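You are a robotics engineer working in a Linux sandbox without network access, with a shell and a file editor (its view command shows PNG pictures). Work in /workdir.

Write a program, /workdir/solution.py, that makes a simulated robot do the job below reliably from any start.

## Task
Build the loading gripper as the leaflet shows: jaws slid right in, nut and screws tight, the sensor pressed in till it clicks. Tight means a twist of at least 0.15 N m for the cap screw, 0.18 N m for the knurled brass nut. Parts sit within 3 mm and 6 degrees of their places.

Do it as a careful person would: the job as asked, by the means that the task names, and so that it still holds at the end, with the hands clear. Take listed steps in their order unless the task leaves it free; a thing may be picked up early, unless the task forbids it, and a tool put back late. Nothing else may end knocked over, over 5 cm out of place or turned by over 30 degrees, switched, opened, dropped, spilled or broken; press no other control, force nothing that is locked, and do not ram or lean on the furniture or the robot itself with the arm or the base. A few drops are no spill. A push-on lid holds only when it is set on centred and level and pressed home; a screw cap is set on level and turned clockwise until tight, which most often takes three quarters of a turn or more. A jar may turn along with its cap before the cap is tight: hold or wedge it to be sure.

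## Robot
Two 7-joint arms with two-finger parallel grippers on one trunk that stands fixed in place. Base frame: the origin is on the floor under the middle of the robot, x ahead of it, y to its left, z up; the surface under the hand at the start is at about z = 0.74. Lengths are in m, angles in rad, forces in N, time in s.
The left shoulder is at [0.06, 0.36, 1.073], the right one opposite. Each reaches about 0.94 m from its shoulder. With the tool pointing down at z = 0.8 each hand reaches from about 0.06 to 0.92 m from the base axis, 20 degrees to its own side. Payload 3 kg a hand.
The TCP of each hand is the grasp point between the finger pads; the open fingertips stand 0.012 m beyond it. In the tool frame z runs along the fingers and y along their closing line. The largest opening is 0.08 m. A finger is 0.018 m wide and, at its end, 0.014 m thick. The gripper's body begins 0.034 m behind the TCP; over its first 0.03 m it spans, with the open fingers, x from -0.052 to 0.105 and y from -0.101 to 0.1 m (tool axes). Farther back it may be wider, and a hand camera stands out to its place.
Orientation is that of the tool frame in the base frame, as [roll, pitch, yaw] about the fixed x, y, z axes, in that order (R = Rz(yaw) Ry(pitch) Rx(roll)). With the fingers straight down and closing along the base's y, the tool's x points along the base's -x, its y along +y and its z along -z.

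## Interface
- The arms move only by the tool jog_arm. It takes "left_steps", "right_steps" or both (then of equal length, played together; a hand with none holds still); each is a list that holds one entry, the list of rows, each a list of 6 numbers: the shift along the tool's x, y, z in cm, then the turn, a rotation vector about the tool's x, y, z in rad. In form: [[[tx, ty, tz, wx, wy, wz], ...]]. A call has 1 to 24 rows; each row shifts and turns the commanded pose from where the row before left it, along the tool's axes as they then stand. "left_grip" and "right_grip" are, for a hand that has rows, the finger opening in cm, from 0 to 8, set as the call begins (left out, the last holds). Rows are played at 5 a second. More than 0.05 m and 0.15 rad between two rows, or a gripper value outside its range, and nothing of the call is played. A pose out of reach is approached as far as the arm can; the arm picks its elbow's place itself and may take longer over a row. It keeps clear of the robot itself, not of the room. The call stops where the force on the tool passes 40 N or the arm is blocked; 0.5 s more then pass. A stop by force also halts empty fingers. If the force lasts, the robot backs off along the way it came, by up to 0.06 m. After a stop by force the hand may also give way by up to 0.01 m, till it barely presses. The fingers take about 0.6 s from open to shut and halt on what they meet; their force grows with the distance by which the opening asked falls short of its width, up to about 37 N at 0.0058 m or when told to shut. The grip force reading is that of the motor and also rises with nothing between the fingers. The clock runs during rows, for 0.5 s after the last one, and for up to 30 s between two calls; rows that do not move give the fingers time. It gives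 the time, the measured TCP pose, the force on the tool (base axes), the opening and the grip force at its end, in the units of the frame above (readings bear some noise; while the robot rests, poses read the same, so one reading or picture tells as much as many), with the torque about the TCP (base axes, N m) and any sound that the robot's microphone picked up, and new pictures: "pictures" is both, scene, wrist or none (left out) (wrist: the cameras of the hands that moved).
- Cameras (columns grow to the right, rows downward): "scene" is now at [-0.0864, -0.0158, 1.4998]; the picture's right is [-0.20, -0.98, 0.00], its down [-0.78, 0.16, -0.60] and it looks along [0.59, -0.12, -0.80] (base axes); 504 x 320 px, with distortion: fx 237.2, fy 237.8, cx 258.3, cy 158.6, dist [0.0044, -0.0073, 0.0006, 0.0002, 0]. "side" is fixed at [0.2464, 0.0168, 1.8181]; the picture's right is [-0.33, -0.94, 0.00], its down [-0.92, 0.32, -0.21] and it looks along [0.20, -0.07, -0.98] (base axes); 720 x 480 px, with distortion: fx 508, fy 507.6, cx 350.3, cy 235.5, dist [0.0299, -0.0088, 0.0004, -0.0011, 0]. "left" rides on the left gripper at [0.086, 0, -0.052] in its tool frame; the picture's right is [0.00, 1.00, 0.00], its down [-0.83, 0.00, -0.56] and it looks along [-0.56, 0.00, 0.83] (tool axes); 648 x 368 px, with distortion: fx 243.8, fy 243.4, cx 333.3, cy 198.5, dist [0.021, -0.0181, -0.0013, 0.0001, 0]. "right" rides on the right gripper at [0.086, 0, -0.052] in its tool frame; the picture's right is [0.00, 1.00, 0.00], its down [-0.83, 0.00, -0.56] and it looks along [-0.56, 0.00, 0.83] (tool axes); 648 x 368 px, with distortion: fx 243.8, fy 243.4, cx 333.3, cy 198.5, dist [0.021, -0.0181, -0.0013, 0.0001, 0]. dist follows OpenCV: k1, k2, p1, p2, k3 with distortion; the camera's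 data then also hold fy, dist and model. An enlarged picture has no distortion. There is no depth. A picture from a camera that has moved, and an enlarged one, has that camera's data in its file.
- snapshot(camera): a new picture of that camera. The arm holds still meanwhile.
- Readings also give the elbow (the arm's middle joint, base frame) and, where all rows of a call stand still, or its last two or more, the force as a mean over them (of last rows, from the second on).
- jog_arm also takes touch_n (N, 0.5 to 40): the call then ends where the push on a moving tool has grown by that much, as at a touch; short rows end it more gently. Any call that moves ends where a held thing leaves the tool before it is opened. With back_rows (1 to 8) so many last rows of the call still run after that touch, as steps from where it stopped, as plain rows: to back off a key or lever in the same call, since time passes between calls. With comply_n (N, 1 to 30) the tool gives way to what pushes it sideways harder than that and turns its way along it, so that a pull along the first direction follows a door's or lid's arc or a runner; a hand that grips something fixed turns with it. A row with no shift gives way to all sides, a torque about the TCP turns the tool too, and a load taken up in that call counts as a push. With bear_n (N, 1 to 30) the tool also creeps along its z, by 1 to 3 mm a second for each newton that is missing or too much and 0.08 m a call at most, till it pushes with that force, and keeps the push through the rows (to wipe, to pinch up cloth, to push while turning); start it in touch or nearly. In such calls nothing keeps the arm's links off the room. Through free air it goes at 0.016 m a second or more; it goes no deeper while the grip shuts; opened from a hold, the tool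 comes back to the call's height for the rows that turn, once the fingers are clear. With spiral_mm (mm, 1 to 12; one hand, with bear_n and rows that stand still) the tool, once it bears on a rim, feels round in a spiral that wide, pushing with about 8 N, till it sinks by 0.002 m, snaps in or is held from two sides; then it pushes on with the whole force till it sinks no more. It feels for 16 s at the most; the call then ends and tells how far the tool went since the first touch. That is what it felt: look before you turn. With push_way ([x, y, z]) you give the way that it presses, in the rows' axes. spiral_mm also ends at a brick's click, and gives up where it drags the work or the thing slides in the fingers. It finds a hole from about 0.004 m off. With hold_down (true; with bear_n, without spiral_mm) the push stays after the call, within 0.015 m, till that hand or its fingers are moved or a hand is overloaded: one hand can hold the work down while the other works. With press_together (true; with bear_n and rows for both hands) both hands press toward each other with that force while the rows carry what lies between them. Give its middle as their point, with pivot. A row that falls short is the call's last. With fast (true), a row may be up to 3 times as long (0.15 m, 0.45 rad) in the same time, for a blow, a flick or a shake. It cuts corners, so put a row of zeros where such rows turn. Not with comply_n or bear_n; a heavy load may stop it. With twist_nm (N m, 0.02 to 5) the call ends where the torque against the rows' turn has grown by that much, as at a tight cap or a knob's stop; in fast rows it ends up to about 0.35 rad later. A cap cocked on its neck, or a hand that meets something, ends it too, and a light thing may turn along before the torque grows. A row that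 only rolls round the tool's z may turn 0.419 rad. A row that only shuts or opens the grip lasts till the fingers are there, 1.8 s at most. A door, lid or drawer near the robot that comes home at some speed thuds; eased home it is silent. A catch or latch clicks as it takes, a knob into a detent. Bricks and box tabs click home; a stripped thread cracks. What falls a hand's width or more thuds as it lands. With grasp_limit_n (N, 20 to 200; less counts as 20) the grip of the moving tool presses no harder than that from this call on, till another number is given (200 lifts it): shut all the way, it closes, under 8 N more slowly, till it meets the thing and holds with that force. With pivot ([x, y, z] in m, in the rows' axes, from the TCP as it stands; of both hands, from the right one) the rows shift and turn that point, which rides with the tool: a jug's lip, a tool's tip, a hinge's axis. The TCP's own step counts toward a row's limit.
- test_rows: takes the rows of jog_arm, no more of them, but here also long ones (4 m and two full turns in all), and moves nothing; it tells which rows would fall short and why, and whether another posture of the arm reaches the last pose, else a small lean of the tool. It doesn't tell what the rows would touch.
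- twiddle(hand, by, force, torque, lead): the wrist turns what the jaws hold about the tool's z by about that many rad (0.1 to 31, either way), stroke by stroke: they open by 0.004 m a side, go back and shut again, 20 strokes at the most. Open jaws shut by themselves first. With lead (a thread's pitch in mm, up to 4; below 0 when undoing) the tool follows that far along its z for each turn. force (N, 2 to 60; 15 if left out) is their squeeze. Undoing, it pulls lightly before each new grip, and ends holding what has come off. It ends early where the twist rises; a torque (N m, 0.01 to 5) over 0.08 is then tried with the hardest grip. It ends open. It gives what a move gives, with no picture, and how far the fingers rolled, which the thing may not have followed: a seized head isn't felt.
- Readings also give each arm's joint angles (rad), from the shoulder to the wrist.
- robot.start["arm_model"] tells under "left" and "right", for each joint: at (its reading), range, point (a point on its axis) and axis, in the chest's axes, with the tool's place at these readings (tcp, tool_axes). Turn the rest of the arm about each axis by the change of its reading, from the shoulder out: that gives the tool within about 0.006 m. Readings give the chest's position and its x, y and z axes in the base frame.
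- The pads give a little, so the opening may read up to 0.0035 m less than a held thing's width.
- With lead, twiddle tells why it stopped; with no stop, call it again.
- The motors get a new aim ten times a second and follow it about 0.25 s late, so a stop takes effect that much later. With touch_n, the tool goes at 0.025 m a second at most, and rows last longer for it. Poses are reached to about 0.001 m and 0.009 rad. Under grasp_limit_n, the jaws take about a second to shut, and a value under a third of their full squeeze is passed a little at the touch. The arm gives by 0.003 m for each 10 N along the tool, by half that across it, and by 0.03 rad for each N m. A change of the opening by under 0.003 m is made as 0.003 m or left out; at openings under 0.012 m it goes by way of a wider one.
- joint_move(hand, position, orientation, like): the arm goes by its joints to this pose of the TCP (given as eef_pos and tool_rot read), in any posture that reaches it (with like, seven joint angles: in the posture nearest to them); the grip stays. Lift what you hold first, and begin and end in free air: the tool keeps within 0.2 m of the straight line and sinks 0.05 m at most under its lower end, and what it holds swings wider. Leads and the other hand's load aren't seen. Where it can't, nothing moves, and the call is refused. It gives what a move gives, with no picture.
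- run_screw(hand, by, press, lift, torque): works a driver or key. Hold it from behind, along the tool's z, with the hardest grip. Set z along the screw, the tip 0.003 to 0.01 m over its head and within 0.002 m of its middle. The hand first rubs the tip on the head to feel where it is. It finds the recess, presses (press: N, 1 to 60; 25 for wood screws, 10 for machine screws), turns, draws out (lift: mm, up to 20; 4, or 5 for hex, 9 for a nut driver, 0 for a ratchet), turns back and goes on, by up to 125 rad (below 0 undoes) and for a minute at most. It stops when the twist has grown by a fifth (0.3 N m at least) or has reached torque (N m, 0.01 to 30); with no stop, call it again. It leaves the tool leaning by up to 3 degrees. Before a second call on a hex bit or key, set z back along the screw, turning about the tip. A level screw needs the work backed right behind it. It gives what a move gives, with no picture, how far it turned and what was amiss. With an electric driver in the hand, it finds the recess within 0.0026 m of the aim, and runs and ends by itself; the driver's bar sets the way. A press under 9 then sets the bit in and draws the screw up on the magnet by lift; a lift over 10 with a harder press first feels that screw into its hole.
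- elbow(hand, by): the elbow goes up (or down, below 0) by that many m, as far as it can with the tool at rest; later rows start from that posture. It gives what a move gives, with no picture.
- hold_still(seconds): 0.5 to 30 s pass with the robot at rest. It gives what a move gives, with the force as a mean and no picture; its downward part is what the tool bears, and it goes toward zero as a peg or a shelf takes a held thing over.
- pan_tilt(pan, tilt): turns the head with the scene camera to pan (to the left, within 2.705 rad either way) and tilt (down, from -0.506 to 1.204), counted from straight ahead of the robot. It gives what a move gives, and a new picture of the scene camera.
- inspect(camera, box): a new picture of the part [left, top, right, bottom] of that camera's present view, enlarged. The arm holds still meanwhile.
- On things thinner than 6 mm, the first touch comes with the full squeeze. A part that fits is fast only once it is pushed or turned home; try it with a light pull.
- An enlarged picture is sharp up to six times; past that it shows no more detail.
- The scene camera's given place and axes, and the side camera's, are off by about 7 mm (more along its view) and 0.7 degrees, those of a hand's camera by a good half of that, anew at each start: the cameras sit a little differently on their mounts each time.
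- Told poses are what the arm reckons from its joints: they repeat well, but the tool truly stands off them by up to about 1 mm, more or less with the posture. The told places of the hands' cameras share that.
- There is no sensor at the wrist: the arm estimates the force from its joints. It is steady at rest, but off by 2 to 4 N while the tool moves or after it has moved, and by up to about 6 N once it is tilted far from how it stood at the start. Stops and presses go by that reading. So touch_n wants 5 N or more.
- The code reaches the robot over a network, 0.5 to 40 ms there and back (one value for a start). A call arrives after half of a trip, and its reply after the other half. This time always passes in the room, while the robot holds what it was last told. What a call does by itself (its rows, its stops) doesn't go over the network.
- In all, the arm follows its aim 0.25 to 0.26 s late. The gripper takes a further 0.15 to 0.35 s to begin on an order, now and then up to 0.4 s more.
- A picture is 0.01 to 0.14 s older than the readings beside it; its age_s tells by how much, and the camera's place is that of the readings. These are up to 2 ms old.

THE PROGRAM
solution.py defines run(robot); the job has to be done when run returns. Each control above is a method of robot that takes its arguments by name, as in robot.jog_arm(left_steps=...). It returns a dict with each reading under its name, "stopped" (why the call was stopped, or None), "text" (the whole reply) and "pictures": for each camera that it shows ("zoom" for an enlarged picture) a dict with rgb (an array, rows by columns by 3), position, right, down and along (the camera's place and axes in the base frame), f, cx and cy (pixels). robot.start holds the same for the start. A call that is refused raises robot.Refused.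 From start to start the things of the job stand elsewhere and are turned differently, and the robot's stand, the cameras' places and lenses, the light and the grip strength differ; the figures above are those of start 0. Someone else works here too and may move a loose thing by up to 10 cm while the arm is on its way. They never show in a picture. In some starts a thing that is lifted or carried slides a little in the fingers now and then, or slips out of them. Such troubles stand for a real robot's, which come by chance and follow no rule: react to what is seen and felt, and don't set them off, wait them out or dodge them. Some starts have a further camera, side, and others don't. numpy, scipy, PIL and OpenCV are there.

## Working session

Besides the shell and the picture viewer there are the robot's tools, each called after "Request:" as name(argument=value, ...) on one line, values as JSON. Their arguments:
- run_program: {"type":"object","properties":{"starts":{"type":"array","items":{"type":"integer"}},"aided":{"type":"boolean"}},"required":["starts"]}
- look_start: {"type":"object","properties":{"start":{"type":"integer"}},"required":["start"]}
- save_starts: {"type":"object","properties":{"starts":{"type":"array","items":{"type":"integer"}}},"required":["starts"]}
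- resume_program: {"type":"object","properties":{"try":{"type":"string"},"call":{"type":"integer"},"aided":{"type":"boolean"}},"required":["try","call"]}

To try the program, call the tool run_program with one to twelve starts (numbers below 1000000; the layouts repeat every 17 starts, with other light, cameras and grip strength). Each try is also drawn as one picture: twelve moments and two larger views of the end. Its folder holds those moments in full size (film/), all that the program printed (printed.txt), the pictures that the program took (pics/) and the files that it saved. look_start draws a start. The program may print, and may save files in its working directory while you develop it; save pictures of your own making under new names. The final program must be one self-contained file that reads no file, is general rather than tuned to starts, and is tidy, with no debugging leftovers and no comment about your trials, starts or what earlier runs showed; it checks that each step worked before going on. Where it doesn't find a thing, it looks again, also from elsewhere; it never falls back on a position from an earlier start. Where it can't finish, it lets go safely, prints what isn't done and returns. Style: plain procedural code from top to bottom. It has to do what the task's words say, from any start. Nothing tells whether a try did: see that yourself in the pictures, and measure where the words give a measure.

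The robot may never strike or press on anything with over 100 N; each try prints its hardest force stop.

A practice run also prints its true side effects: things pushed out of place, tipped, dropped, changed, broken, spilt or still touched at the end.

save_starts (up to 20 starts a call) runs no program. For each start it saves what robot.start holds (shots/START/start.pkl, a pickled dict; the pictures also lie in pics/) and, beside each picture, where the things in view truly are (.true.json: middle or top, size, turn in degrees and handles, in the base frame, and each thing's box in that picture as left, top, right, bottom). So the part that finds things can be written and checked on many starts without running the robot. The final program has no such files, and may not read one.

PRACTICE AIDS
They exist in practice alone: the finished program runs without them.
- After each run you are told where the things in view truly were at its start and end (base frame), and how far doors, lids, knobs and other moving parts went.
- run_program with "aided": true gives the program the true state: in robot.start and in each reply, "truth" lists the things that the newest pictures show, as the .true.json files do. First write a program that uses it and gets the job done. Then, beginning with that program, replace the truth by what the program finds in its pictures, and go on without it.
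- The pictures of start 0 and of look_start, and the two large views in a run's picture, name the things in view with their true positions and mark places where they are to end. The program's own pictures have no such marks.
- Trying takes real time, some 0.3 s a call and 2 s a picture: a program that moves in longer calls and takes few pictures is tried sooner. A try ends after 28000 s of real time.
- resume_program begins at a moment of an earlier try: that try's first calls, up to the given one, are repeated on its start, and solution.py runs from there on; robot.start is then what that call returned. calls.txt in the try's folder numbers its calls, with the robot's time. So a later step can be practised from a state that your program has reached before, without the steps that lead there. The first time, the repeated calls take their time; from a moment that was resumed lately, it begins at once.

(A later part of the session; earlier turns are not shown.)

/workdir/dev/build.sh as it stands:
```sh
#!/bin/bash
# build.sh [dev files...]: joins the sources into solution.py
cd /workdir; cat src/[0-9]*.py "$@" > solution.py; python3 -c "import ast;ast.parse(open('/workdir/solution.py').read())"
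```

View /workdir/runs/050_start55/film.png

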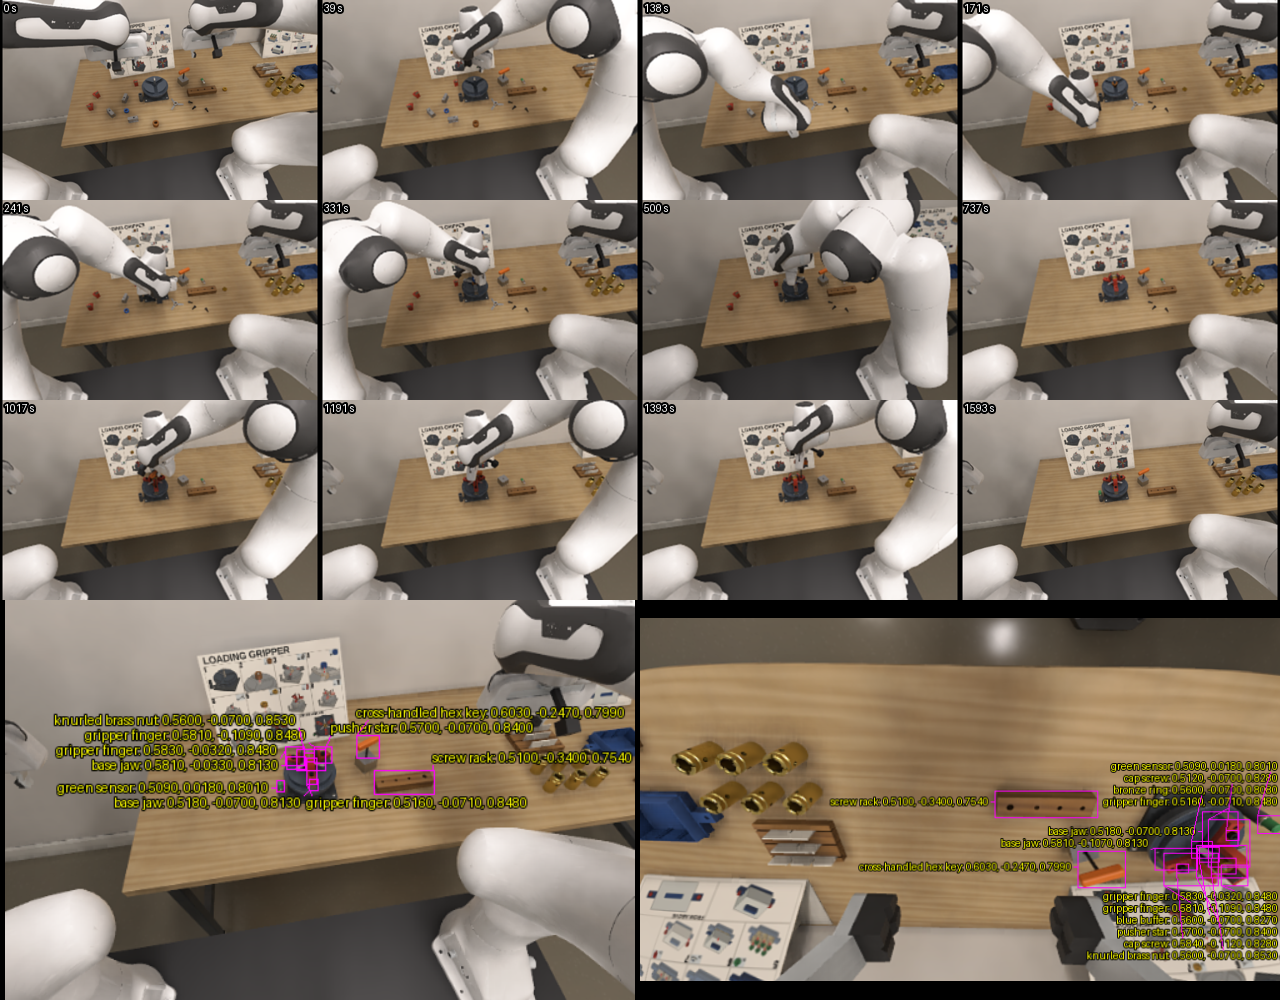

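Request:
run_program(starts=[62,63,64,65,66,67,68,69,70,71])

```text
start 62: the program ran to its end; ended at 1446 s after 923 calls; force stops 0; side effects: none; picture: runs/051_start62/film.png
truly, at the start (base frame, m): base jaw middle [0.394, 0.006, 0.757], turned -101.0 degrees; gripper finger middle [0.55, 0.095, 0.765], turned 25.0 degrees; base jaw middle [0.409, 0.292, 0.757], turned -89.0 degrees; gripper finger middle [0.347, 0.267, 0.765], turned -56.0 degrees; base jaw middle [0.405, 0.207, 0.757], turned -85.0 degrees; gripper finger middle [0.541, 0.299, 0.765], turned 31.0 degrees; bronze ring middle [0.43, 0.388, 0.752], turned -77.0 degrees; blue buffer middle [0.471, 0.217, 0.747], turned 9.0 degrees; pusher star middle [0.331, 0.136, 0.747], turned 88.0 degrees; cap screw middle [0.55, -0.207, 0.745], turned 154.0 degrees; cap screw middle [0.311, -0.215, 0.745], turned 40.0 degrees; cap screw middle [0.402, -0.254, 0.745], turned 179.0 degrees; knurled brass nut middle [0.358, -0.355, 0.746], turned 75.0 degrees; green sensor middle [0.458, -0.419, 0.749], turned -147.0 degrees; cross-handled hex key middle [0.594, -0.295, 0.798], turned -55.0 degrees; leaflet middle [0.785, 0.032, 0.873], turned -90.0 degrees
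truly, at the end (base frame, m): base jaw middle [0.531, -0.056, 0.813], turned -61.0 degrees; gripper finger middle [0.532, -0.058, 0.848], turned -61.0 degrees; base jaw middle [0.468, -0.02, 0.813], turned 179.0 degrees; gripper finger middle [0.466, -0.02, 0.848], turned 177.0 degrees; base jaw middle [0.531, 0.016, 0.813], turned 59.0 degrees; gripper finger middle [0.532, 0.019, 0.848], turned 57.0 degrees; bronze ring middle [0.51, -0.02, 0.808], turned -170.0 degrees; blue buffer middle [0.51, -0.02, 0.827], turned 15.0 degrees; pusher star middle [0.505, -0.011, 0.84], turned 30.0 degrees; cap screw middle [0.534, 0.021, 0.828], turned -75.0 degrees; cap screw middle [0.462, -0.02, 0.828], turned 108.0 degrees; cap screw middle [0.533, -0.061, 0.828], turned -169.0 degrees; knurled brass nut middle [0.51, -0.02, 0.853], turned 121.0 degrees; green sensor middle [0.459, 0.068, 0.801], turned -169.0 degrees; cross-handled hex key middle [0.593, -0.293, 0.799], turned -55.0 degrees; screw rack middle [0.46, -0.29, 0.754], turned -90.0 degrees
The loading gripper is built.

start 63: the program ran to its end; ended at 1380 s after 921 calls; force stops 0; side effects: none; picture: runs/051_start63/film.png
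truly, at the start (base frame, m): base jaw middle [0.519, 0.221, 0.757], turned -50.0 degrees; gripper finger middle [0.59, 0.311, 0.765], turned -111.0 degrees; base jaw middle [0.719, 0.268, 0.757], turned 60.0 degrees; gripper finger middle [0.421, 0.179, 0.765], turned -96.0 degrees; base jaw middle [0.664, 0.211, 0.757], turned 179.0 degrees; gripper finger middle [0.683, 0.13, 0.765], turned 75.0 degrees; bronze ring middle [0.429, 0.257, 0.752], turned -57.0 degrees; blue buffer middle [0.408, 0.073, 0.747], turned 129.0 degrees; pusher star middle [0.592, 0.128, 0.747], turned -104.0 degrees; cap screw middle [0.606, -0.174, 0.746], turned -157.0 degrees; cap screw middle [0.408, -0.097, 0.745], turned 154.0 degrees; cap screw middle [0.496, -0.204, 0.745], turned -101.0 degrees; knurled brass nut middle [0.44, -0.189, 0.746], turned 155.0 degrees; green sensor middle [0.682, -0.357, 0.749], turned -57.0 degrees; cross-handled hex key middle [0.677, -0.276, 0.798], turned -91.0 degrees; screw rack middle [0.56, -0.29, 0.754], turned -90.0 degrees
truly, at the end (base frame, m): base jaw middle [0.568, -0.02, 0.813], turned 179.0 degrees; gripper finger middle [0.566, -0.02, 0.848], turned 179.0 degrees; base jaw middle [0.63, -0.056, 0.813], turned -61.0 degrees; gripper finger middle [0.631, -0.058, 0.848], turned -57.0 degrees; base jaw middle [0.631, 0.016, 0.813], turned 59.0 degrees; gripper finger middle [0.632, 0.018, 0.848], turned 59.0 degrees; bronze ring middle [0.61, -0.02, 0.808], turned 105.0 degrees; blue buffer middle [0.61, -0.02, 0.827], turned 146.0 degrees; pusher star middle [0.62, -0.02, 0.84], turned -90.0 degrees; cap screw middle [0.633, -0.061, 0.828], turned -156.0 degrees; cap screw middle [0.634, 0.021, 0.828], turned -7.0 degrees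; cap screw middle [0.562, -0.02, 0.828], turned 82.0 degrees; knurled brass nut middle [0.61, -0.02, 0.853], turned 144.0 degrees; green sensor middle [0.559, 0.068, 0.801], turned 108.0 degrees; plated sleeve middle [0.475, -0.71, 0.769], turned -16.0 degrees; screw rack middle [0.56, -0.29, 0.754], turned -90.0 degrees
Trouble: it is not clear how the key sits in the fingers.
Trouble: the key slipped out of the right hand.
Trouble: it is not clear how the key sits in the fingers.
The loading gripper is built.

start 64: the program ran to its end; ended at 1435 s after 951 calls; force stops 0; side effects: none; picture: runs/051_start64/film.png
truly, at the start (base frame, m): base jaw middle [0.545, 0.159, 0.757], turned 64.0 degrees; gripper finger middle [0.513, -0.091, 0.765], turned -157.0 degrees; base jaw middle [0.49, 0.188, 0.757], turned 93.0 degrees; gripper finger middle [0.765, 0.38, 0.765], turned -27.0 degrees; base jaw middle [0.444, 0.401, 0.757], turned -90.0 degrees; gripper finger middle [0.675, 0.287, 0.765], turned -157.0 degrees; bronze ring middle [0.361, 0.117, 0.752], turned -122.0 degrees; blue buffer middle [0.458, 0.049, 0.747], turned 100.0 degrees; pusher star middle [0.372, -0.095, 0.747], turned 147.0 degrees; cap screw middle [0.591, -0.093, 0.745], turned -169.0 degrees; cap screw middle [0.655, -0.195, 0.745], turned -133.0 degrees; cap screw middle [0.425, -0.243, 0.745], turned 151.0 degrees; knurled brass nut middle [0.416, -0.194, 0.746], turned 44.0 degrees; green sensor middle [0.499, -0.398, 0.749], turned 74.0 degrees; cross-handled hex key middle [0.67, -0.096, 0.798], turned -54.0 degrees; screw rack middle [0.51, -0.24, 0.754], turned -90.0 degrees
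truly, at the end (base frame, m): base jaw middle [0.519, 0.03, 0.813], turned 179.0 degrees; gripper finger middle [0.582, -0.008, 0.848], turned -61.0 degrees; base jaw middle [0.581, 0.066, 0.813], turned 59.0 degrees; gripper finger middle [0.516, 0.03, 0.848], turned -179.0 degrees; base jaw middle [0.581, -0.006, 0.813], turned -61.0 degrees; gripper finger middle [0.582, 0.068, 0.848], turned 59.0 degrees; bronze ring middle [0.56, 0.03, 0.808], turned -136.0 degrees; blue buffer middle [0.56, 0.03, 0.827], turned 146.0 degrees; pusher star middle [0.555, 0.021, 0.84], turned 149.0 degrees; cap screw middle [0.513, 0.03, 0.828], turned 34.0 degrees; cap screw middle [0.583, -0.011, 0.828], turned 169.0 degrees; cap screw middle [0.584, 0.071, 0.828], turned 52.0 degrees; knurled brass nut middle [0.56, 0.03, 0.853], turned 102.0 degrees; green sensor middle [0.509, 0.118, 0.801], turned 145.0 degrees; plated sleeve middle [0.425, -0.66, 0.769], turned -16.0 degrees; plated sleeve middle [0.497, -0.66, 0.769], turned 95.0 degrees
Trouble: the jaw sticks in its slot.
Trouble: the jaw sticks in its slot.
Trouble: the jaw sticks in its slot.
The loading gripper is built.

start 65: the program ran to its end; ended at 1357 s after 877 calls; force stops 0; side effects: none; picture: runs/051_start65/film.png
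truly, at the start (base frame, m): base jaw middle [0.679, 0.237, 0.757], turned 152.0 degrees; gripper finger middle [0.703, 0.123, 0.765], turned 79.0 degrees; base jaw middle [0.64, 0.338, 0.757], turned -52.0 degrees; gripper finger middle [0.725, 0.181, 0.765], turned -2.0 degrees; base jaw middle [0.749, 0.345, 0.757], turned -51.0 degrees; gripper finger middle [0.447, 0.091, 0.765], turned -141.0 degrees; bronze ring middle [0.545, 0.219, 0.752], turned -79.0 degrees; blue buffer middle [0.438, 0.263, 0.747], turned 5.0 degrees; pusher star middle [0.454, -0.004, 0.747], turned 31.0 degrees; cap screw middle [0.599, -0.071, 0.745], turned -140.0 degrees; cap screw middle [0.406, -0.105, 0.745], turned 151.0 degrees; cap screw middle [0.495, -0.104, 0.745], turned -129.0 degrees; knurled brass nut middle [0.459, -0.197, 0.746], turned 48.0 degrees; green sensor middle [0.668, -0.307, 0.749], turned 35.0 degrees; cross-handled hex key middle [0.712, -0.098, 0.798], turned -57.0 degrees; screw rack middle [0.56, -0.19, 0.754], turned -90.0 degrees
truly, at the end (base frame, m): base jaw middle [0.631, 0.044, 0.813], turned -61.0 degrees; gripper finger middle [0.632, 0.042, 0.848], turned -60.0 degrees; base jaw middle [0.631, 0.116, 0.813], turned 59.0 degrees; gripper finger middle [0.566, 0.08, 0.848], turned 178.0 degrees; base jaw middle [0.568, 0.08, 0.813], turned 179.0 degrees; gripper finger middle [0.632, 0.118, 0.848], turned 59.0 degrees; bronze ring middle [0.61, 0.08, 0.808], turned -81.0 degrees; blue buffer middle [0.61, 0.08, 0.827], turned -11.0 degrees; pusher star middle [0.605, 0.089, 0.84], turned 30.0 degrees; cap screw middle [0.634, 0.039, 0.828], turned -164.0 degrees; cap screw middle [0.634, 0.122, 0.828], turned -17.0 degrees; cap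 screw middle [0.562, 0.08, 0.828], turned 77.0 degrees; knurled brass nut middle [0.61, 0.08, 0.853], turned 72.0 degrees; green sensor middle [0.559, 0.168, 0.801], turned 160.0 degrees; plated sleeve middle [0.475, -0.61, 0.769], turned -16.0 degrees; plated sleeve middle [0.547, -0.61, 0.769], turned 95.0 degrees
Trouble: the ring is not where it was.
The loading gripper is built.

start 66: the program ran to its end; ended at 1430 s after 917 calls; force stops 0; side effects: none; picture: runs/051_start66/film.png
truly, at the start (base frame, m): base jaw middle [0.572, 0.258, 0.757], turned -153.0 degrees; gripper finger middle [0.682, 0.122, 0.765], turned 97.0 degrees; base jaw middle [0.388, 0.295, 0.757], turned 155.0 degrees; gripper finger middle [0.49, 0.181, 0.765], turned 138.0 degrees; base jaw middle [0.454, 0.455, 0.757], turned -10.0 degrees; gripper finger middle [0.615, 0.139, 0.765], turned -32.0 degrees; bronze ring middle [0.671, 0.261, 0.752], turned 127.0 degrees; blue buffer middle [0.522, 0.322, 0.747], turned -17.0 degrees; pusher star middle [0.42, 0.073, 0.747], turned 145.0 degrees; cap screw middle [0.637, -0.129, 0.745], turned -139.0 degrees; cap screw middle [0.404, -0.174, 0.745], turned 160.0 degrees; cap screw middle [0.563, -0.228, 0.746], turned 175.0 degrees; knurled brass nut middle [0.396, -0.284, 0.746], turned -59.0 degrees; green sensor middle [0.546, -0.369, 0.749], turned -162.0 degrees; cross-handled hex key middle [0.659, -0.22, 0.798], turned -75.0 degrees; key stand middle [0.659, -0.22, 0.76], turned -75.0 degrees
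truly, at the end (base frame, m): base jaw middle [0.581, 0.066, 0.813], turned 59.0 degrees; gripper finger middle [0.582, -0.008, 0.848], turned -62.0 degrees; base jaw middle [0.581, -0.006, 0.813], turned -61.0 degrees; gripper finger middle [0.581, 0.068, 0.848], turned 58.0 degrees; base jaw middle [0.518, 0.03, 0.813], turned 179.0 degrees; gripper finger middle [0.516, 0.029, 0.848], turned 178.0 degrees; bronze ring middle [0.56, 0.03, 0.808], turned 104.0 degrees; blue buffer middle [0.56, 0.03, 0.827], turned -47.0 degrees; pusher star middle [0.555, 0.038, 0.84], turned 30.0 degrees; cap screw middle [0.584, -0.011, 0.828], turned 147.0 degrees; cap screw middle [0.584, 0.071, 0.828], turned -22.0 degrees; cap screw middle [0.512, 0.03, 0.828], turned 63.0 degrees; knurled brass nut middle [0.56, 0.03, 0.853], turned -22.0 degrees; green sensor middle [0.509, 0.118, 0.801], turned 48.0 degrees; plated sleeve middle [0.425, -0.66, 0.769], turned -16.0 degrees; plated sleeve middle [0.497, -0.66, 0.769], turned 95.0 degrees
Trouble: the robot refused joint_move: it found no way there; nothing moved.
Trouble: the right hand has no clear way there.
The loading gripper is built.

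start 67: the program ran to its end; ended at 1266 s after 824 calls; force stops 0; side effects: none; picture: runs/051_start67/film.png
truly, at the start (base frame, m): base jaw middle [0.406, 0.193, 0.757], turned -170.0 degrees; gripper finger middle [0.384, 0.413, 0.765], turned 119.0 degrees; base jaw middle [0.46, 0.289, 0.757], turned 178.0 degrees; gripper finger middle [0.564, 0.314, 0.765], turned -55.0 degrees; base jaw middle [0.48, 0.369, 0.757], turned 82.0 degrees; gripper finger middle [0.709, 0.323, 0.765], turned 16.0 degrees; bronze ring middle [0.482, 0.158, 0.752], turned 74.0 degrees; blue buffer middle [0.468, 0.102, 0.747], turned 62.0 degrees; pusher star middle [0.376, -0.053, 0.747], turned 157.0 degrees; cap screw middle [0.56, -0.159, 0.745], turned -105.0 degrees; cap screw middle [0.477, -0.109, 0.763], turned -79.0 degrees; cap screw middle [0.496, -0.286, 0.745], turned 135.0 degrees; knurled brass nut middle [0.482, -0.391, 0.746], turned 89.0 degrees; green sensor middle [0.647, -0.354, 0.749], turned 154.0 degrees; cross-handled hex key middle [0.639, -0.154, 0.798], turned -114.0 degrees; key stand middle [0.639, -0.154, 0.76], turned -114.0 degrees
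truly, at the end (base frame, m): base jaw middle [0.581, -0.006, 0.813], turned -61.0 degrees; gripper finger middle [0.516, 0.031, 0.848], turned 180.0 degrees; base jaw middle [0.518, 0.03, 0.813], turned 179.0 degrees; gripper finger middle [0.582, 0.068, 0.848], turned 59.0 degrees; base jaw middle [0.581, 0.066, 0.813], turned 59.0 degrees; gripper finger middle [0.582, -0.008, 0.848], turned -62.0 degrees; bronze ring middle [0.56, 0.03, 0.808], turned 74.0 degrees; blue buffer middle [0.56, 0.03, 0.827], turned -6.0 degrees; pusher star middle [0.555, 0.021, 0.84], turned 150.0 degrees; cap screw middle [0.583, -0.011, 0.828], turned 154.0 degrees; cap screw middle [0.584, 0.071, 0.828], turned 156.0 degrees; cap screw middle [0.512, 0.03, 0.828], turned 89.0 degrees; knurled brass nut middle [0.56, 0.03, 0.853], turned 132.0 degrees; green sensor middle [0.509, 0.118, 0.801], turned -168.0 degrees; plated sleeve middle [0.425, -0.66, 0.769], turned -16.0 degrees; plated sleeve middle [0.497, -0.66, 0.769], turned 95.0 degrees
Trouble: the jaw slipped out of the right hand.
Trouble: the jaw has slid in the fingers.
The loading gripper is built.

start 68: the program ran to its end; ended at 1687 s after 1099 calls; force stops 0; side effects: none; picture: runs/051_start68/film.png
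truly, at the start (base frame, m): base jaw middle [0.61, 0.056, 0.757], turned 103.0 degrees; gripper finger middle [0.346, 0.01, 0.765], turned -73.0 degrees; base jaw middle [0.527, 0.054, 0.757], turned 45.0 degrees; gripper finger middle [0.441, 0.242, 0.765], turned -120.0 degrees; base jaw middle [0.513, 0.163, 0.757], turned -36.0 degrees; gripper finger middle [0.522, 0.292, 0.765], turned -138.0 degrees; bronze ring middle [0.522, -0.184, 0.752], turned 47.0 degrees; blue buffer middle [0.384, 0.171, 0.747], turned -87.0 degrees; pusher star middle [0.42, -0.188, 0.747], turned -148.0 degrees; cap screw middle [0.588, -0.203, 0.745], turned 140.0 degrees; cap screw middle [0.414, -0.303, 0.745], turned 37.0 degrees; cap screw middle [0.562, -0.339, 0.745], turned 153.0 degrees; knurled brass nut middle [0.442, -0.463, 0.746], turned 117.0 degrees; green sensor middle [0.565, -0.5, 0.749], turned 10.0 degrees; cross-handled hex key middle [0.652, -0.345, 0.798], turned -83.0 degrees; screw rack middle [0.51, -0.34, 0.754], turned -90.0 degrees
truly, at the end (base frame, m): base jaw middle [0.519, -0.07, 0.813], turned 179.0 degrees; gripper finger middle [0.516, -0.07, 0.848], turned -180.0 degrees; base jaw middle [0.581, -0.107, 0.813], turned -61.0 degrees; gripper finger middle [0.581, -0.109, 0.848], turned -58.0 degrees; base jaw middle [0.581, -0.034, 0.813], turned 59.0 degrees; gripper finger middle [0.582, -0.032, 0.848], turned 59.0 degrees; bronze ring middle [0.56, -0.07, 0.808], turned 45.0 degrees; blue buffer middle [0.56, -0.07, 0.827], turned -115.0 degrees; pusher star middle [0.57, -0.07, 0.84], turned -90.0 degrees; cap screw middle [0.513, -0.07, 0.828], turned 54.0 degrees; cap screw middle [0.584, -0.029, 0.828], turned -42.0 degrees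; cap screw middle [0.584, -0.112, 0.828], turned 175.0 degrees; knurled brass nut middle [0.56, -0.07, 0.853], turned -179.0 degrees; green sensor middle [0.509, 0.018, 0.801], turned 153.0 degrees; screw rack middle [0.51, -0.34, 0.754], turned -90.0 degrees; cross-handled hex key middle [0.652, -0.346, 0.798], turned -83.0 degrees
Trouble: the screw has slid in the fingers.
Trouble: the finger is not to be seen in its place.
Trouble: the screw has slid in the fingers.
Trouble: the finger is not to be seen in its place.
Trouble: the finger is not to be seen in its place.
Trouble: the finger is not to be seen in its place.
Trouble: the screw has slid in the fingers.
Trouble: the screw has slid in the fingers.
Trouble: the screw does not sit in its place.
Trouble: the sensor has slid in the fingers.
The loading gripper is built.

start 69: the program ran to its end; ended at 1426 s after 959 calls; force stops 0; side effects: none; picture: runs/051_start69/film.png
truly, at the start (base frame, m): base jaw middle [0.539, 0.157, 0.757], turned -8.0 degrees; gripper finger middle [0.377, -0.058, 0.765], turned -38.0 degrees; base jaw middle [0.629, 0.215, 0.757], turned 20.0 degrees; gripper finger middle [0.423, 0.118, 0.765], turned -130.0 degrees; base jaw middle [0.531, 0.312, 0.757], turned 8.0 degrees; gripper finger middle [0.417, 0.189, 0.765], turned -171.0 degrees; bronze ring middle [0.528, 0.233, 0.752], turned 86.0 degrees; blue buffer middle [0.297, 0.086, 0.747], turned 153.0 degrees; pusher star middle [0.472, -0.126, 0.747], turned 3.0 degrees; cap screw middle [0.38, -0.196, 0.745], turned -62.0 degrees; cap screw middle [0.52, -0.226, 0.746], turned 42.0 degrees; cap screw middle [0.364, -0.386, 0.745], turned 150.0 degrees; knurled brass nut middle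 [0.352, -0.259, 0.746], turned 121.0 degrees; green sensor middle [0.514, -0.464, 0.749], turned 54.0 degrees; cross-handled hex key middle [0.579, -0.168, 0.798], turned -83.0 degrees; key stand middle [0.579, -0.168, 0.76], turned -83.0 degrees
truly, at the end (base frame, m): base jaw middle [0.468, -0.02, 0.813], turned 179.0 degrees; gripper finger middle [0.532, 0.018, 0.848], turned 59.0 degrees; base jaw middle [0.531, -0.056, 0.813], turned -61.0 degrees; gripper finger middle [0.465, -0.02, 0.848], turned 179.0 degrees; base jaw middle [0.531, 0.016, 0.813], turned 59.0 degrees; gripper finger middle [0.532, -0.057, 0.848], turned -61.0 degrees; bronze ring middle [0.51, -0.02, 0.808], turned 71.0 degrees; blue buffer middle [0.51, -0.02, 0.827], turned 123.0 degrees; pusher star middle [0.505, -0.011, 0.84], turned 30.0 degrees; cap screw middle [0.534, 0.021, 0.828], turned -40.0 degrees; cap screw middle [0.533, -0.061, 0.828], turned 142.0 degrees; cap screw middle [0.462, -0.02, 0.828], turned 77.0 degrees; knurled brass nut middle [0.51, -0.02, 0.853], turned 152.0 degrees; green sensor middle [0.459, 0.068, 0.801], turned 154.0 degrees; screw rack middle [0.46, -0.29, 0.754], turned -90.0 degrees; plated sleeve middle [0.375, -0.71, 0.769], turned -16.0 degrees
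Trouble: the ring is not where it was.
The loading gripper is built.

start 70: the program ran to its end; ended at 1549 s after 985 calls; force stops 0; side effects: none; picture: runs/051_start70/film.png
truly, at the start (base frame, m): base jaw middle [0.441, 0.103, 0.757], turned -15.0 degrees; gripper finger middle [0.641, 0.115, 0.765], turned -172.0 degrees; base jaw middle [0.428, 0.168, 0.757], turned -25.0 degrees; gripper finger middle [0.425, 0.287, 0.765], turned -16.0 degrees; base jaw middle [0.548, 0.266, 0.757], turned -43.0 degrees; gripper finger middle [0.319, 0.264, 0.765], turned 126.0 degrees; bronze ring middle [0.295, 0.073, 0.752], turned -139.0 degrees; blue buffer middle [0.532, 0.122, 0.747], turned 102.0 degrees; pusher star middle [0.326, -0.278, 0.747], turned 58.0 degrees; cap screw middle [0.379, -0.053, 0.745], turned -105.0 degrees; cap screw middle [0.39, -0.121, 0.745], turned 19.0 degrees; cap screw middle [0.568, -0.284, 0.745], turned 99.0 degrees; knurled brass nut middle [0.405, -0.391, 0.746], turned 74.0 degrees; green sensor middle [0.46, -0.352, 0.771], turned -90.0 degrees; cross-handled hex key middle [0.633, -0.251, 0.798], turned -115.0 degrees; key stand middle [0.633, -0.251, 0.76], turned -115.0 degrees
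truly, at the end (base frame, m): base jaw middle [0.531, -0.056, 0.813], turned -61.0 degrees; gripper finger middle [0.532, -0.057, 0.848], turned -62.0 degrees; base jaw middle [0.468, -0.02, 0.813], turned 179.0 degrees; gripper finger middle [0.533, 0.018, 0.848], turned 60.0 degrees; base jaw middle [0.531, 0.016, 0.813], turned 59.0 degrees; gripper finger middle [0.466, -0.02, 0.848], turned 180.0 degrees; bronze ring middle [0.51, -0.02, 0.808], turned 76.0 degrees; blue buffer middle [0.51, -0.02, 0.827], turned 111.0 degrees; pusher star middle [0.505, -0.028, 0.84], turned 149.0 degrees; cap screw middle [0.534, 0.021, 0.828], turned -66.0 degrees; cap screw middle [0.462, -0.02, 0.828], turned 104.0 degrees; cap screw middle [0.533, -0.061, 0.828], turned -162.0 degrees; knurled brass nut middle [0.51, -0.02, 0.853], turned -25.0 degrees; green sensor middle [0.459, 0.068, 0.801], turned -30.0 degrees; screw rack middle [0.46, -0.29, 0.754], turned -90.0 degrees; plated sleeve middle [0.375, -0.71, 0.769], turned -16.0 degrees
Trouble: the ring slipped out of the left hand.
Trouble: the ring is not where it was.
Trouble: the jaw sticks in its slot.
Trouble: the jaw sticks in its slot.
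Trouble: the finger slipped out of the left hand.
Trouble: the finger slipped out of the left hand.
The loading gripper is built.

start 71: the program ran to its end; ended at 1630 s after 990 calls; force stops 0; side effects: none; picture: runs/051_start71/film.png
truly, at the start (base frame, m): base jaw middle [0.641, 0.177, 0.757], turned -14.0 degrees; gripper finger middle [0.715, 0.382, 0.765], turned -167.0 degrees; base jaw middle [0.559, 0.26, 0.757], turned 139.0 degrees; gripper finger middle [0.485, 0.207, 0.765], turned -114.0 degrees; base jaw middle [0.713, 0.456, 0.757], turned -78.0 degrees; gripper finger middle [0.484, 0.412, 0.765], turned 161.0 degrees; bronze ring middle [0.586, 0.434, 0.752], turned 11.0 degrees; blue buffer middle [0.705, 0.208, 0.747], turned 62.0 degrees; pusher star middle [0.455, 0.095, 0.747], turned 0.0 degrees; cap screw middle [0.71, -0.098, 0.745], turned -106.0 degrees; cap screw middle [0.611, -0.043, 0.745], turned 132.0 degrees; cap screw middle [0.647, -0.183, 0.745], turned -136.0 degrees; knurled brass nut middle [0.498, -0.29, 0.746], turned -168.0 degrees; green sensor middle [0.67, -0.275, 0.749], turned -92.0 degrees; cross-handled hex key middle [0.735, -0.178, 0.798], turned -107.0 degrees; screw rack middle [0.56, -0.19, 0.754], turned -90.0 degrees
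truly, at the end (base frame, m): base jaw middle [0.631, 0.044, 0.813], turned -61.0 degrees; gripper finger middle [0.633, 0.042, 0.848], turned -63.0 degrees; base jaw middle [0.631, 0.117, 0.813], turned 59.0 degrees; gripper finger middle [0.565, 0.08, 0.848], turned 179.0 degrees; base jaw middle [0.568, 0.08, 0.813], turned 180.0 degrees; gripper finger middle [0.633, 0.118, 0.848], turned 59.0 degrees; bronze ring middle [0.61, 0.08, 0.808], turned -30.0 degrees; blue buffer middle [0.61, 0.08, 0.827], turned -27.0 degrees; pusher star middle [0.62, 0.08, 0.84], turned -90.0 degrees; cap screw middle [0.562, 0.08, 0.828], turned 143.0 degrees; cap screw middle [0.634, 0.122, 0.828], turned 0.0 degrees; cap screw middle [0.634, 0.039, 0.828], turned -106.0 degrees; knurled brass nut middle [0.61, 0.08, 0.853], turned -134.0 degrees; green sensor middle [0.559, 0.168, 0.801], turned 161.0 degrees; plated sleeve middle [0.475, -0.61, 0.769], turned -16.0 degrees; plated sleeve middle [0.547, -0.61, 0.769], turned 95.0 degrees
Trouble: the jaw has been moved.
Trouble: the finger slipped out of the left hand.
Trouble: the finger slipped out of the left hand.
Trouble: the finger slipped out of the right hand.
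Trouble: the left hand has no clear way there.
Trouble: the screw slipped out of the right hand.
The loading gripper is built.
```

View /workdir/runs/051_start63/film.png

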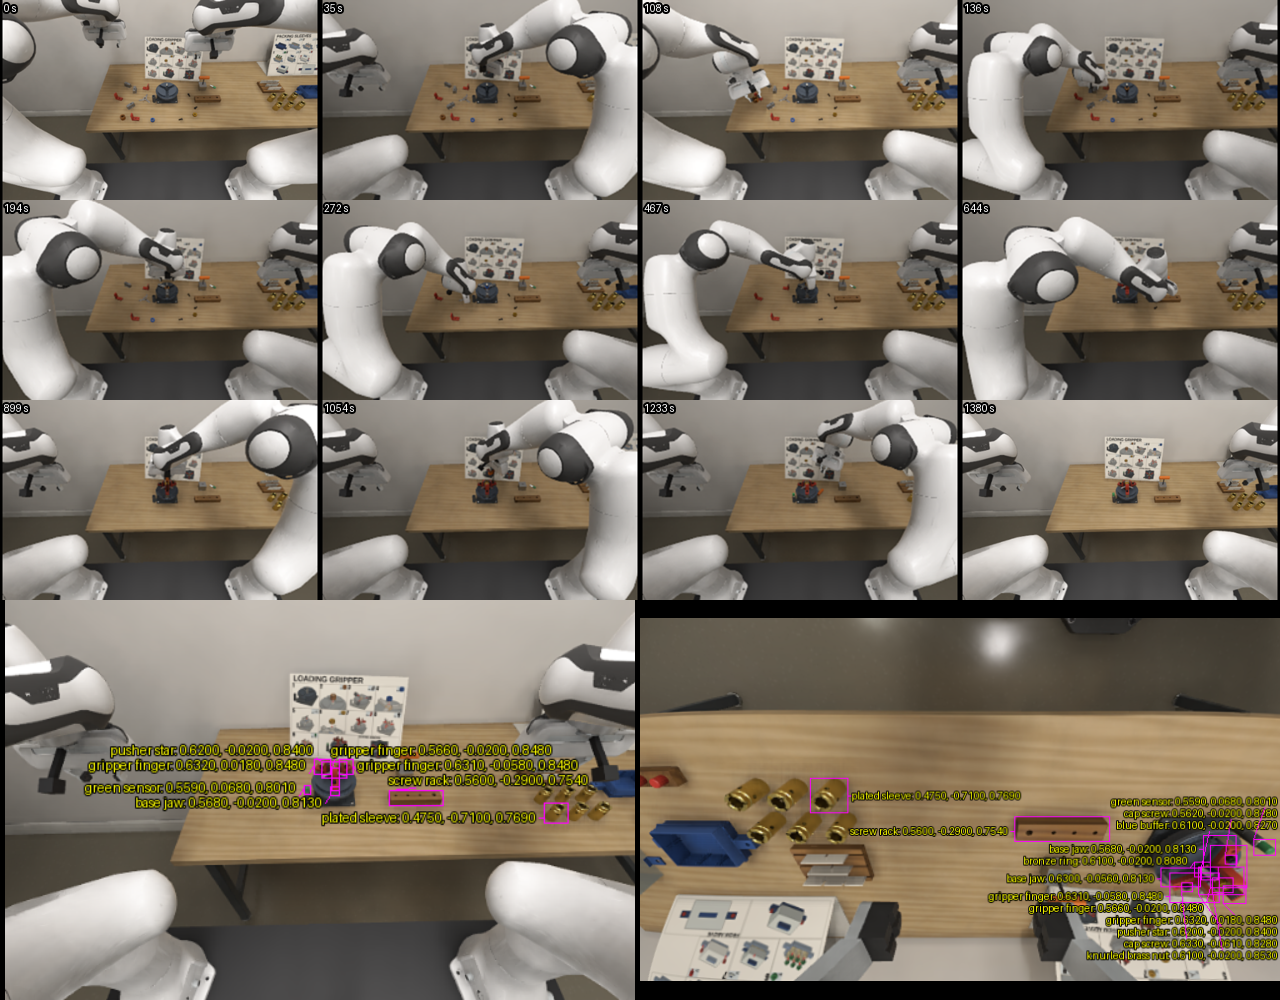

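```bash
cd /workdir; sort -k3 -n /tmp/watch.log | head -3; awk '{if($5>m)m=$5} END{print "max rss",m}' /tmp/watch.log; grep -n "def finger_shape" -A22 src/25_parts.py; grep -n "def jaw_shape" -A22 src/25_parts.py; ls runs/051_start63/film
```

```text
bash: line 336: setsid: command not found
max rss command
92:def finger_shape():
93-    """The origin lies under the screw hole, x runs from the upright to the pin hole."""
94-    shape = new_shape()
95-    outline = [(20, 0), (20, 9.5), (-16.9, 9.5), (-16.9, 39.6), (-20.9, 50), (-26, 50), (-26, 0)]
96-    for y in (-11, 11):
97-        add_path(shape, [(x, y, z) for x, z in outline])
98-    for x, z in outline:
99-        add_line(shape, (x, -11, z), (x, 11, z))
100-    add_box(shape, (-26, 20), (-11, 11), (0, 9.5), 'red')
101-    add_solid(shape, [(x, y, z) for x, z in outline[3:] + [(-16.9, 0)] for y in (-11, 11)], 'red')
102-    pad = [(-26, 9.1), (-27.4, 9.1), (-27.4, -9.1), (-26, -9.1)]
103-    add_prism(shape, level(pad, 34.3), level(pad, 49.3), 'steel')
104-    for z in (0, 9.5):
105-        add_circle(shape, 4.45, z, step=0.6)
106-        add_circle(shape, 3.3, z, x=13, step=0.6)
107-    return finish(shape)
108-
109-
110-def screw_shape():
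111-    shape = new_shape(0.5)
112-    add_round(shape, [(2.7, 0), (3.9, 1.3), (3.9, 17)], 'black', rims=[0])
113-    add_round(shape, [(6.5, 17), (6.5, 25)], 'black')
114-    return finish(shape)
81:def jaw_shape():
82-    """x runs from the nose to the end with the pin."""
83-    shape = new_shape()
84-    for half, nose, z0, z1 in ((12.8, 11.3, 0, 6.1), (9.05, 7, 6.1, 27)):
85-        outline = [(26, half), (-22, half), (-26, nose), (-26, -nose), (-22, -half), (26, -half)]
86-        add_prism(shape, level(outline, z0), level(outline, z1), 'steel')
87-    add_circle(shape, 4, 27, x=6, step=0.5)
88-    add_round(shape, [(3, 27), (3, 32.7), (1.7, 34)], 'steel', x=19)
89-    return finish(shape)
90-
91-
92-def finger_shape():
93-    """The origin lies under the screw hole, x runs from the upright to the pin hole."""
94-    shape = new_shape()
95-    outline = [(20, 0), (20, 9.5), (-16.9, 9.5), (-16.9, 39.6), (-20.9, 50), (-26, 50), (-26, 0)]
96-    for y in (-11, 11):
97-        add_path(shape, [(x, y, z) for x, z in outline])
98-    for x, z in outline:
99-        add_line(shape, (x, -11, z), (x, 11, z))
100-    add_box(shape, (-26, 20), (-11, 11), (0, 9.5), 'red')
101-    add_solid(shape, [(x, y, z) for x, z in outline[3:] + [(-16.9, 0)] for y in (-11, 11)], 'red')
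102-    pad = [(-26, 9.1), (-27.4, 9.1), (-27.4, -9.1), (-26, -9.1)]
103-    add_prism(shape, level(pad, 34.3), level(pad, 49.3), 'steel')
00_0s.png
01_35s.png
02_108s.png
03_136s.png
04_194s.png
05_272s.png
06_467s.png
07_644s.png
08_899s.png
09_1054s.png
10_1233s.png
11_1380s.png
```

```bash
cd /workdir; dev/build.sh dev/debug.py; (nohup dev/watch.sh > /tmp/watch.log 2>&1 & echo $! > /tmp/watch.pid); sleep 1; cat /tmp/watch.log
```

```text
17:34:54 avail 3563 rss 25 14 4 3 3 3 3 3 
```

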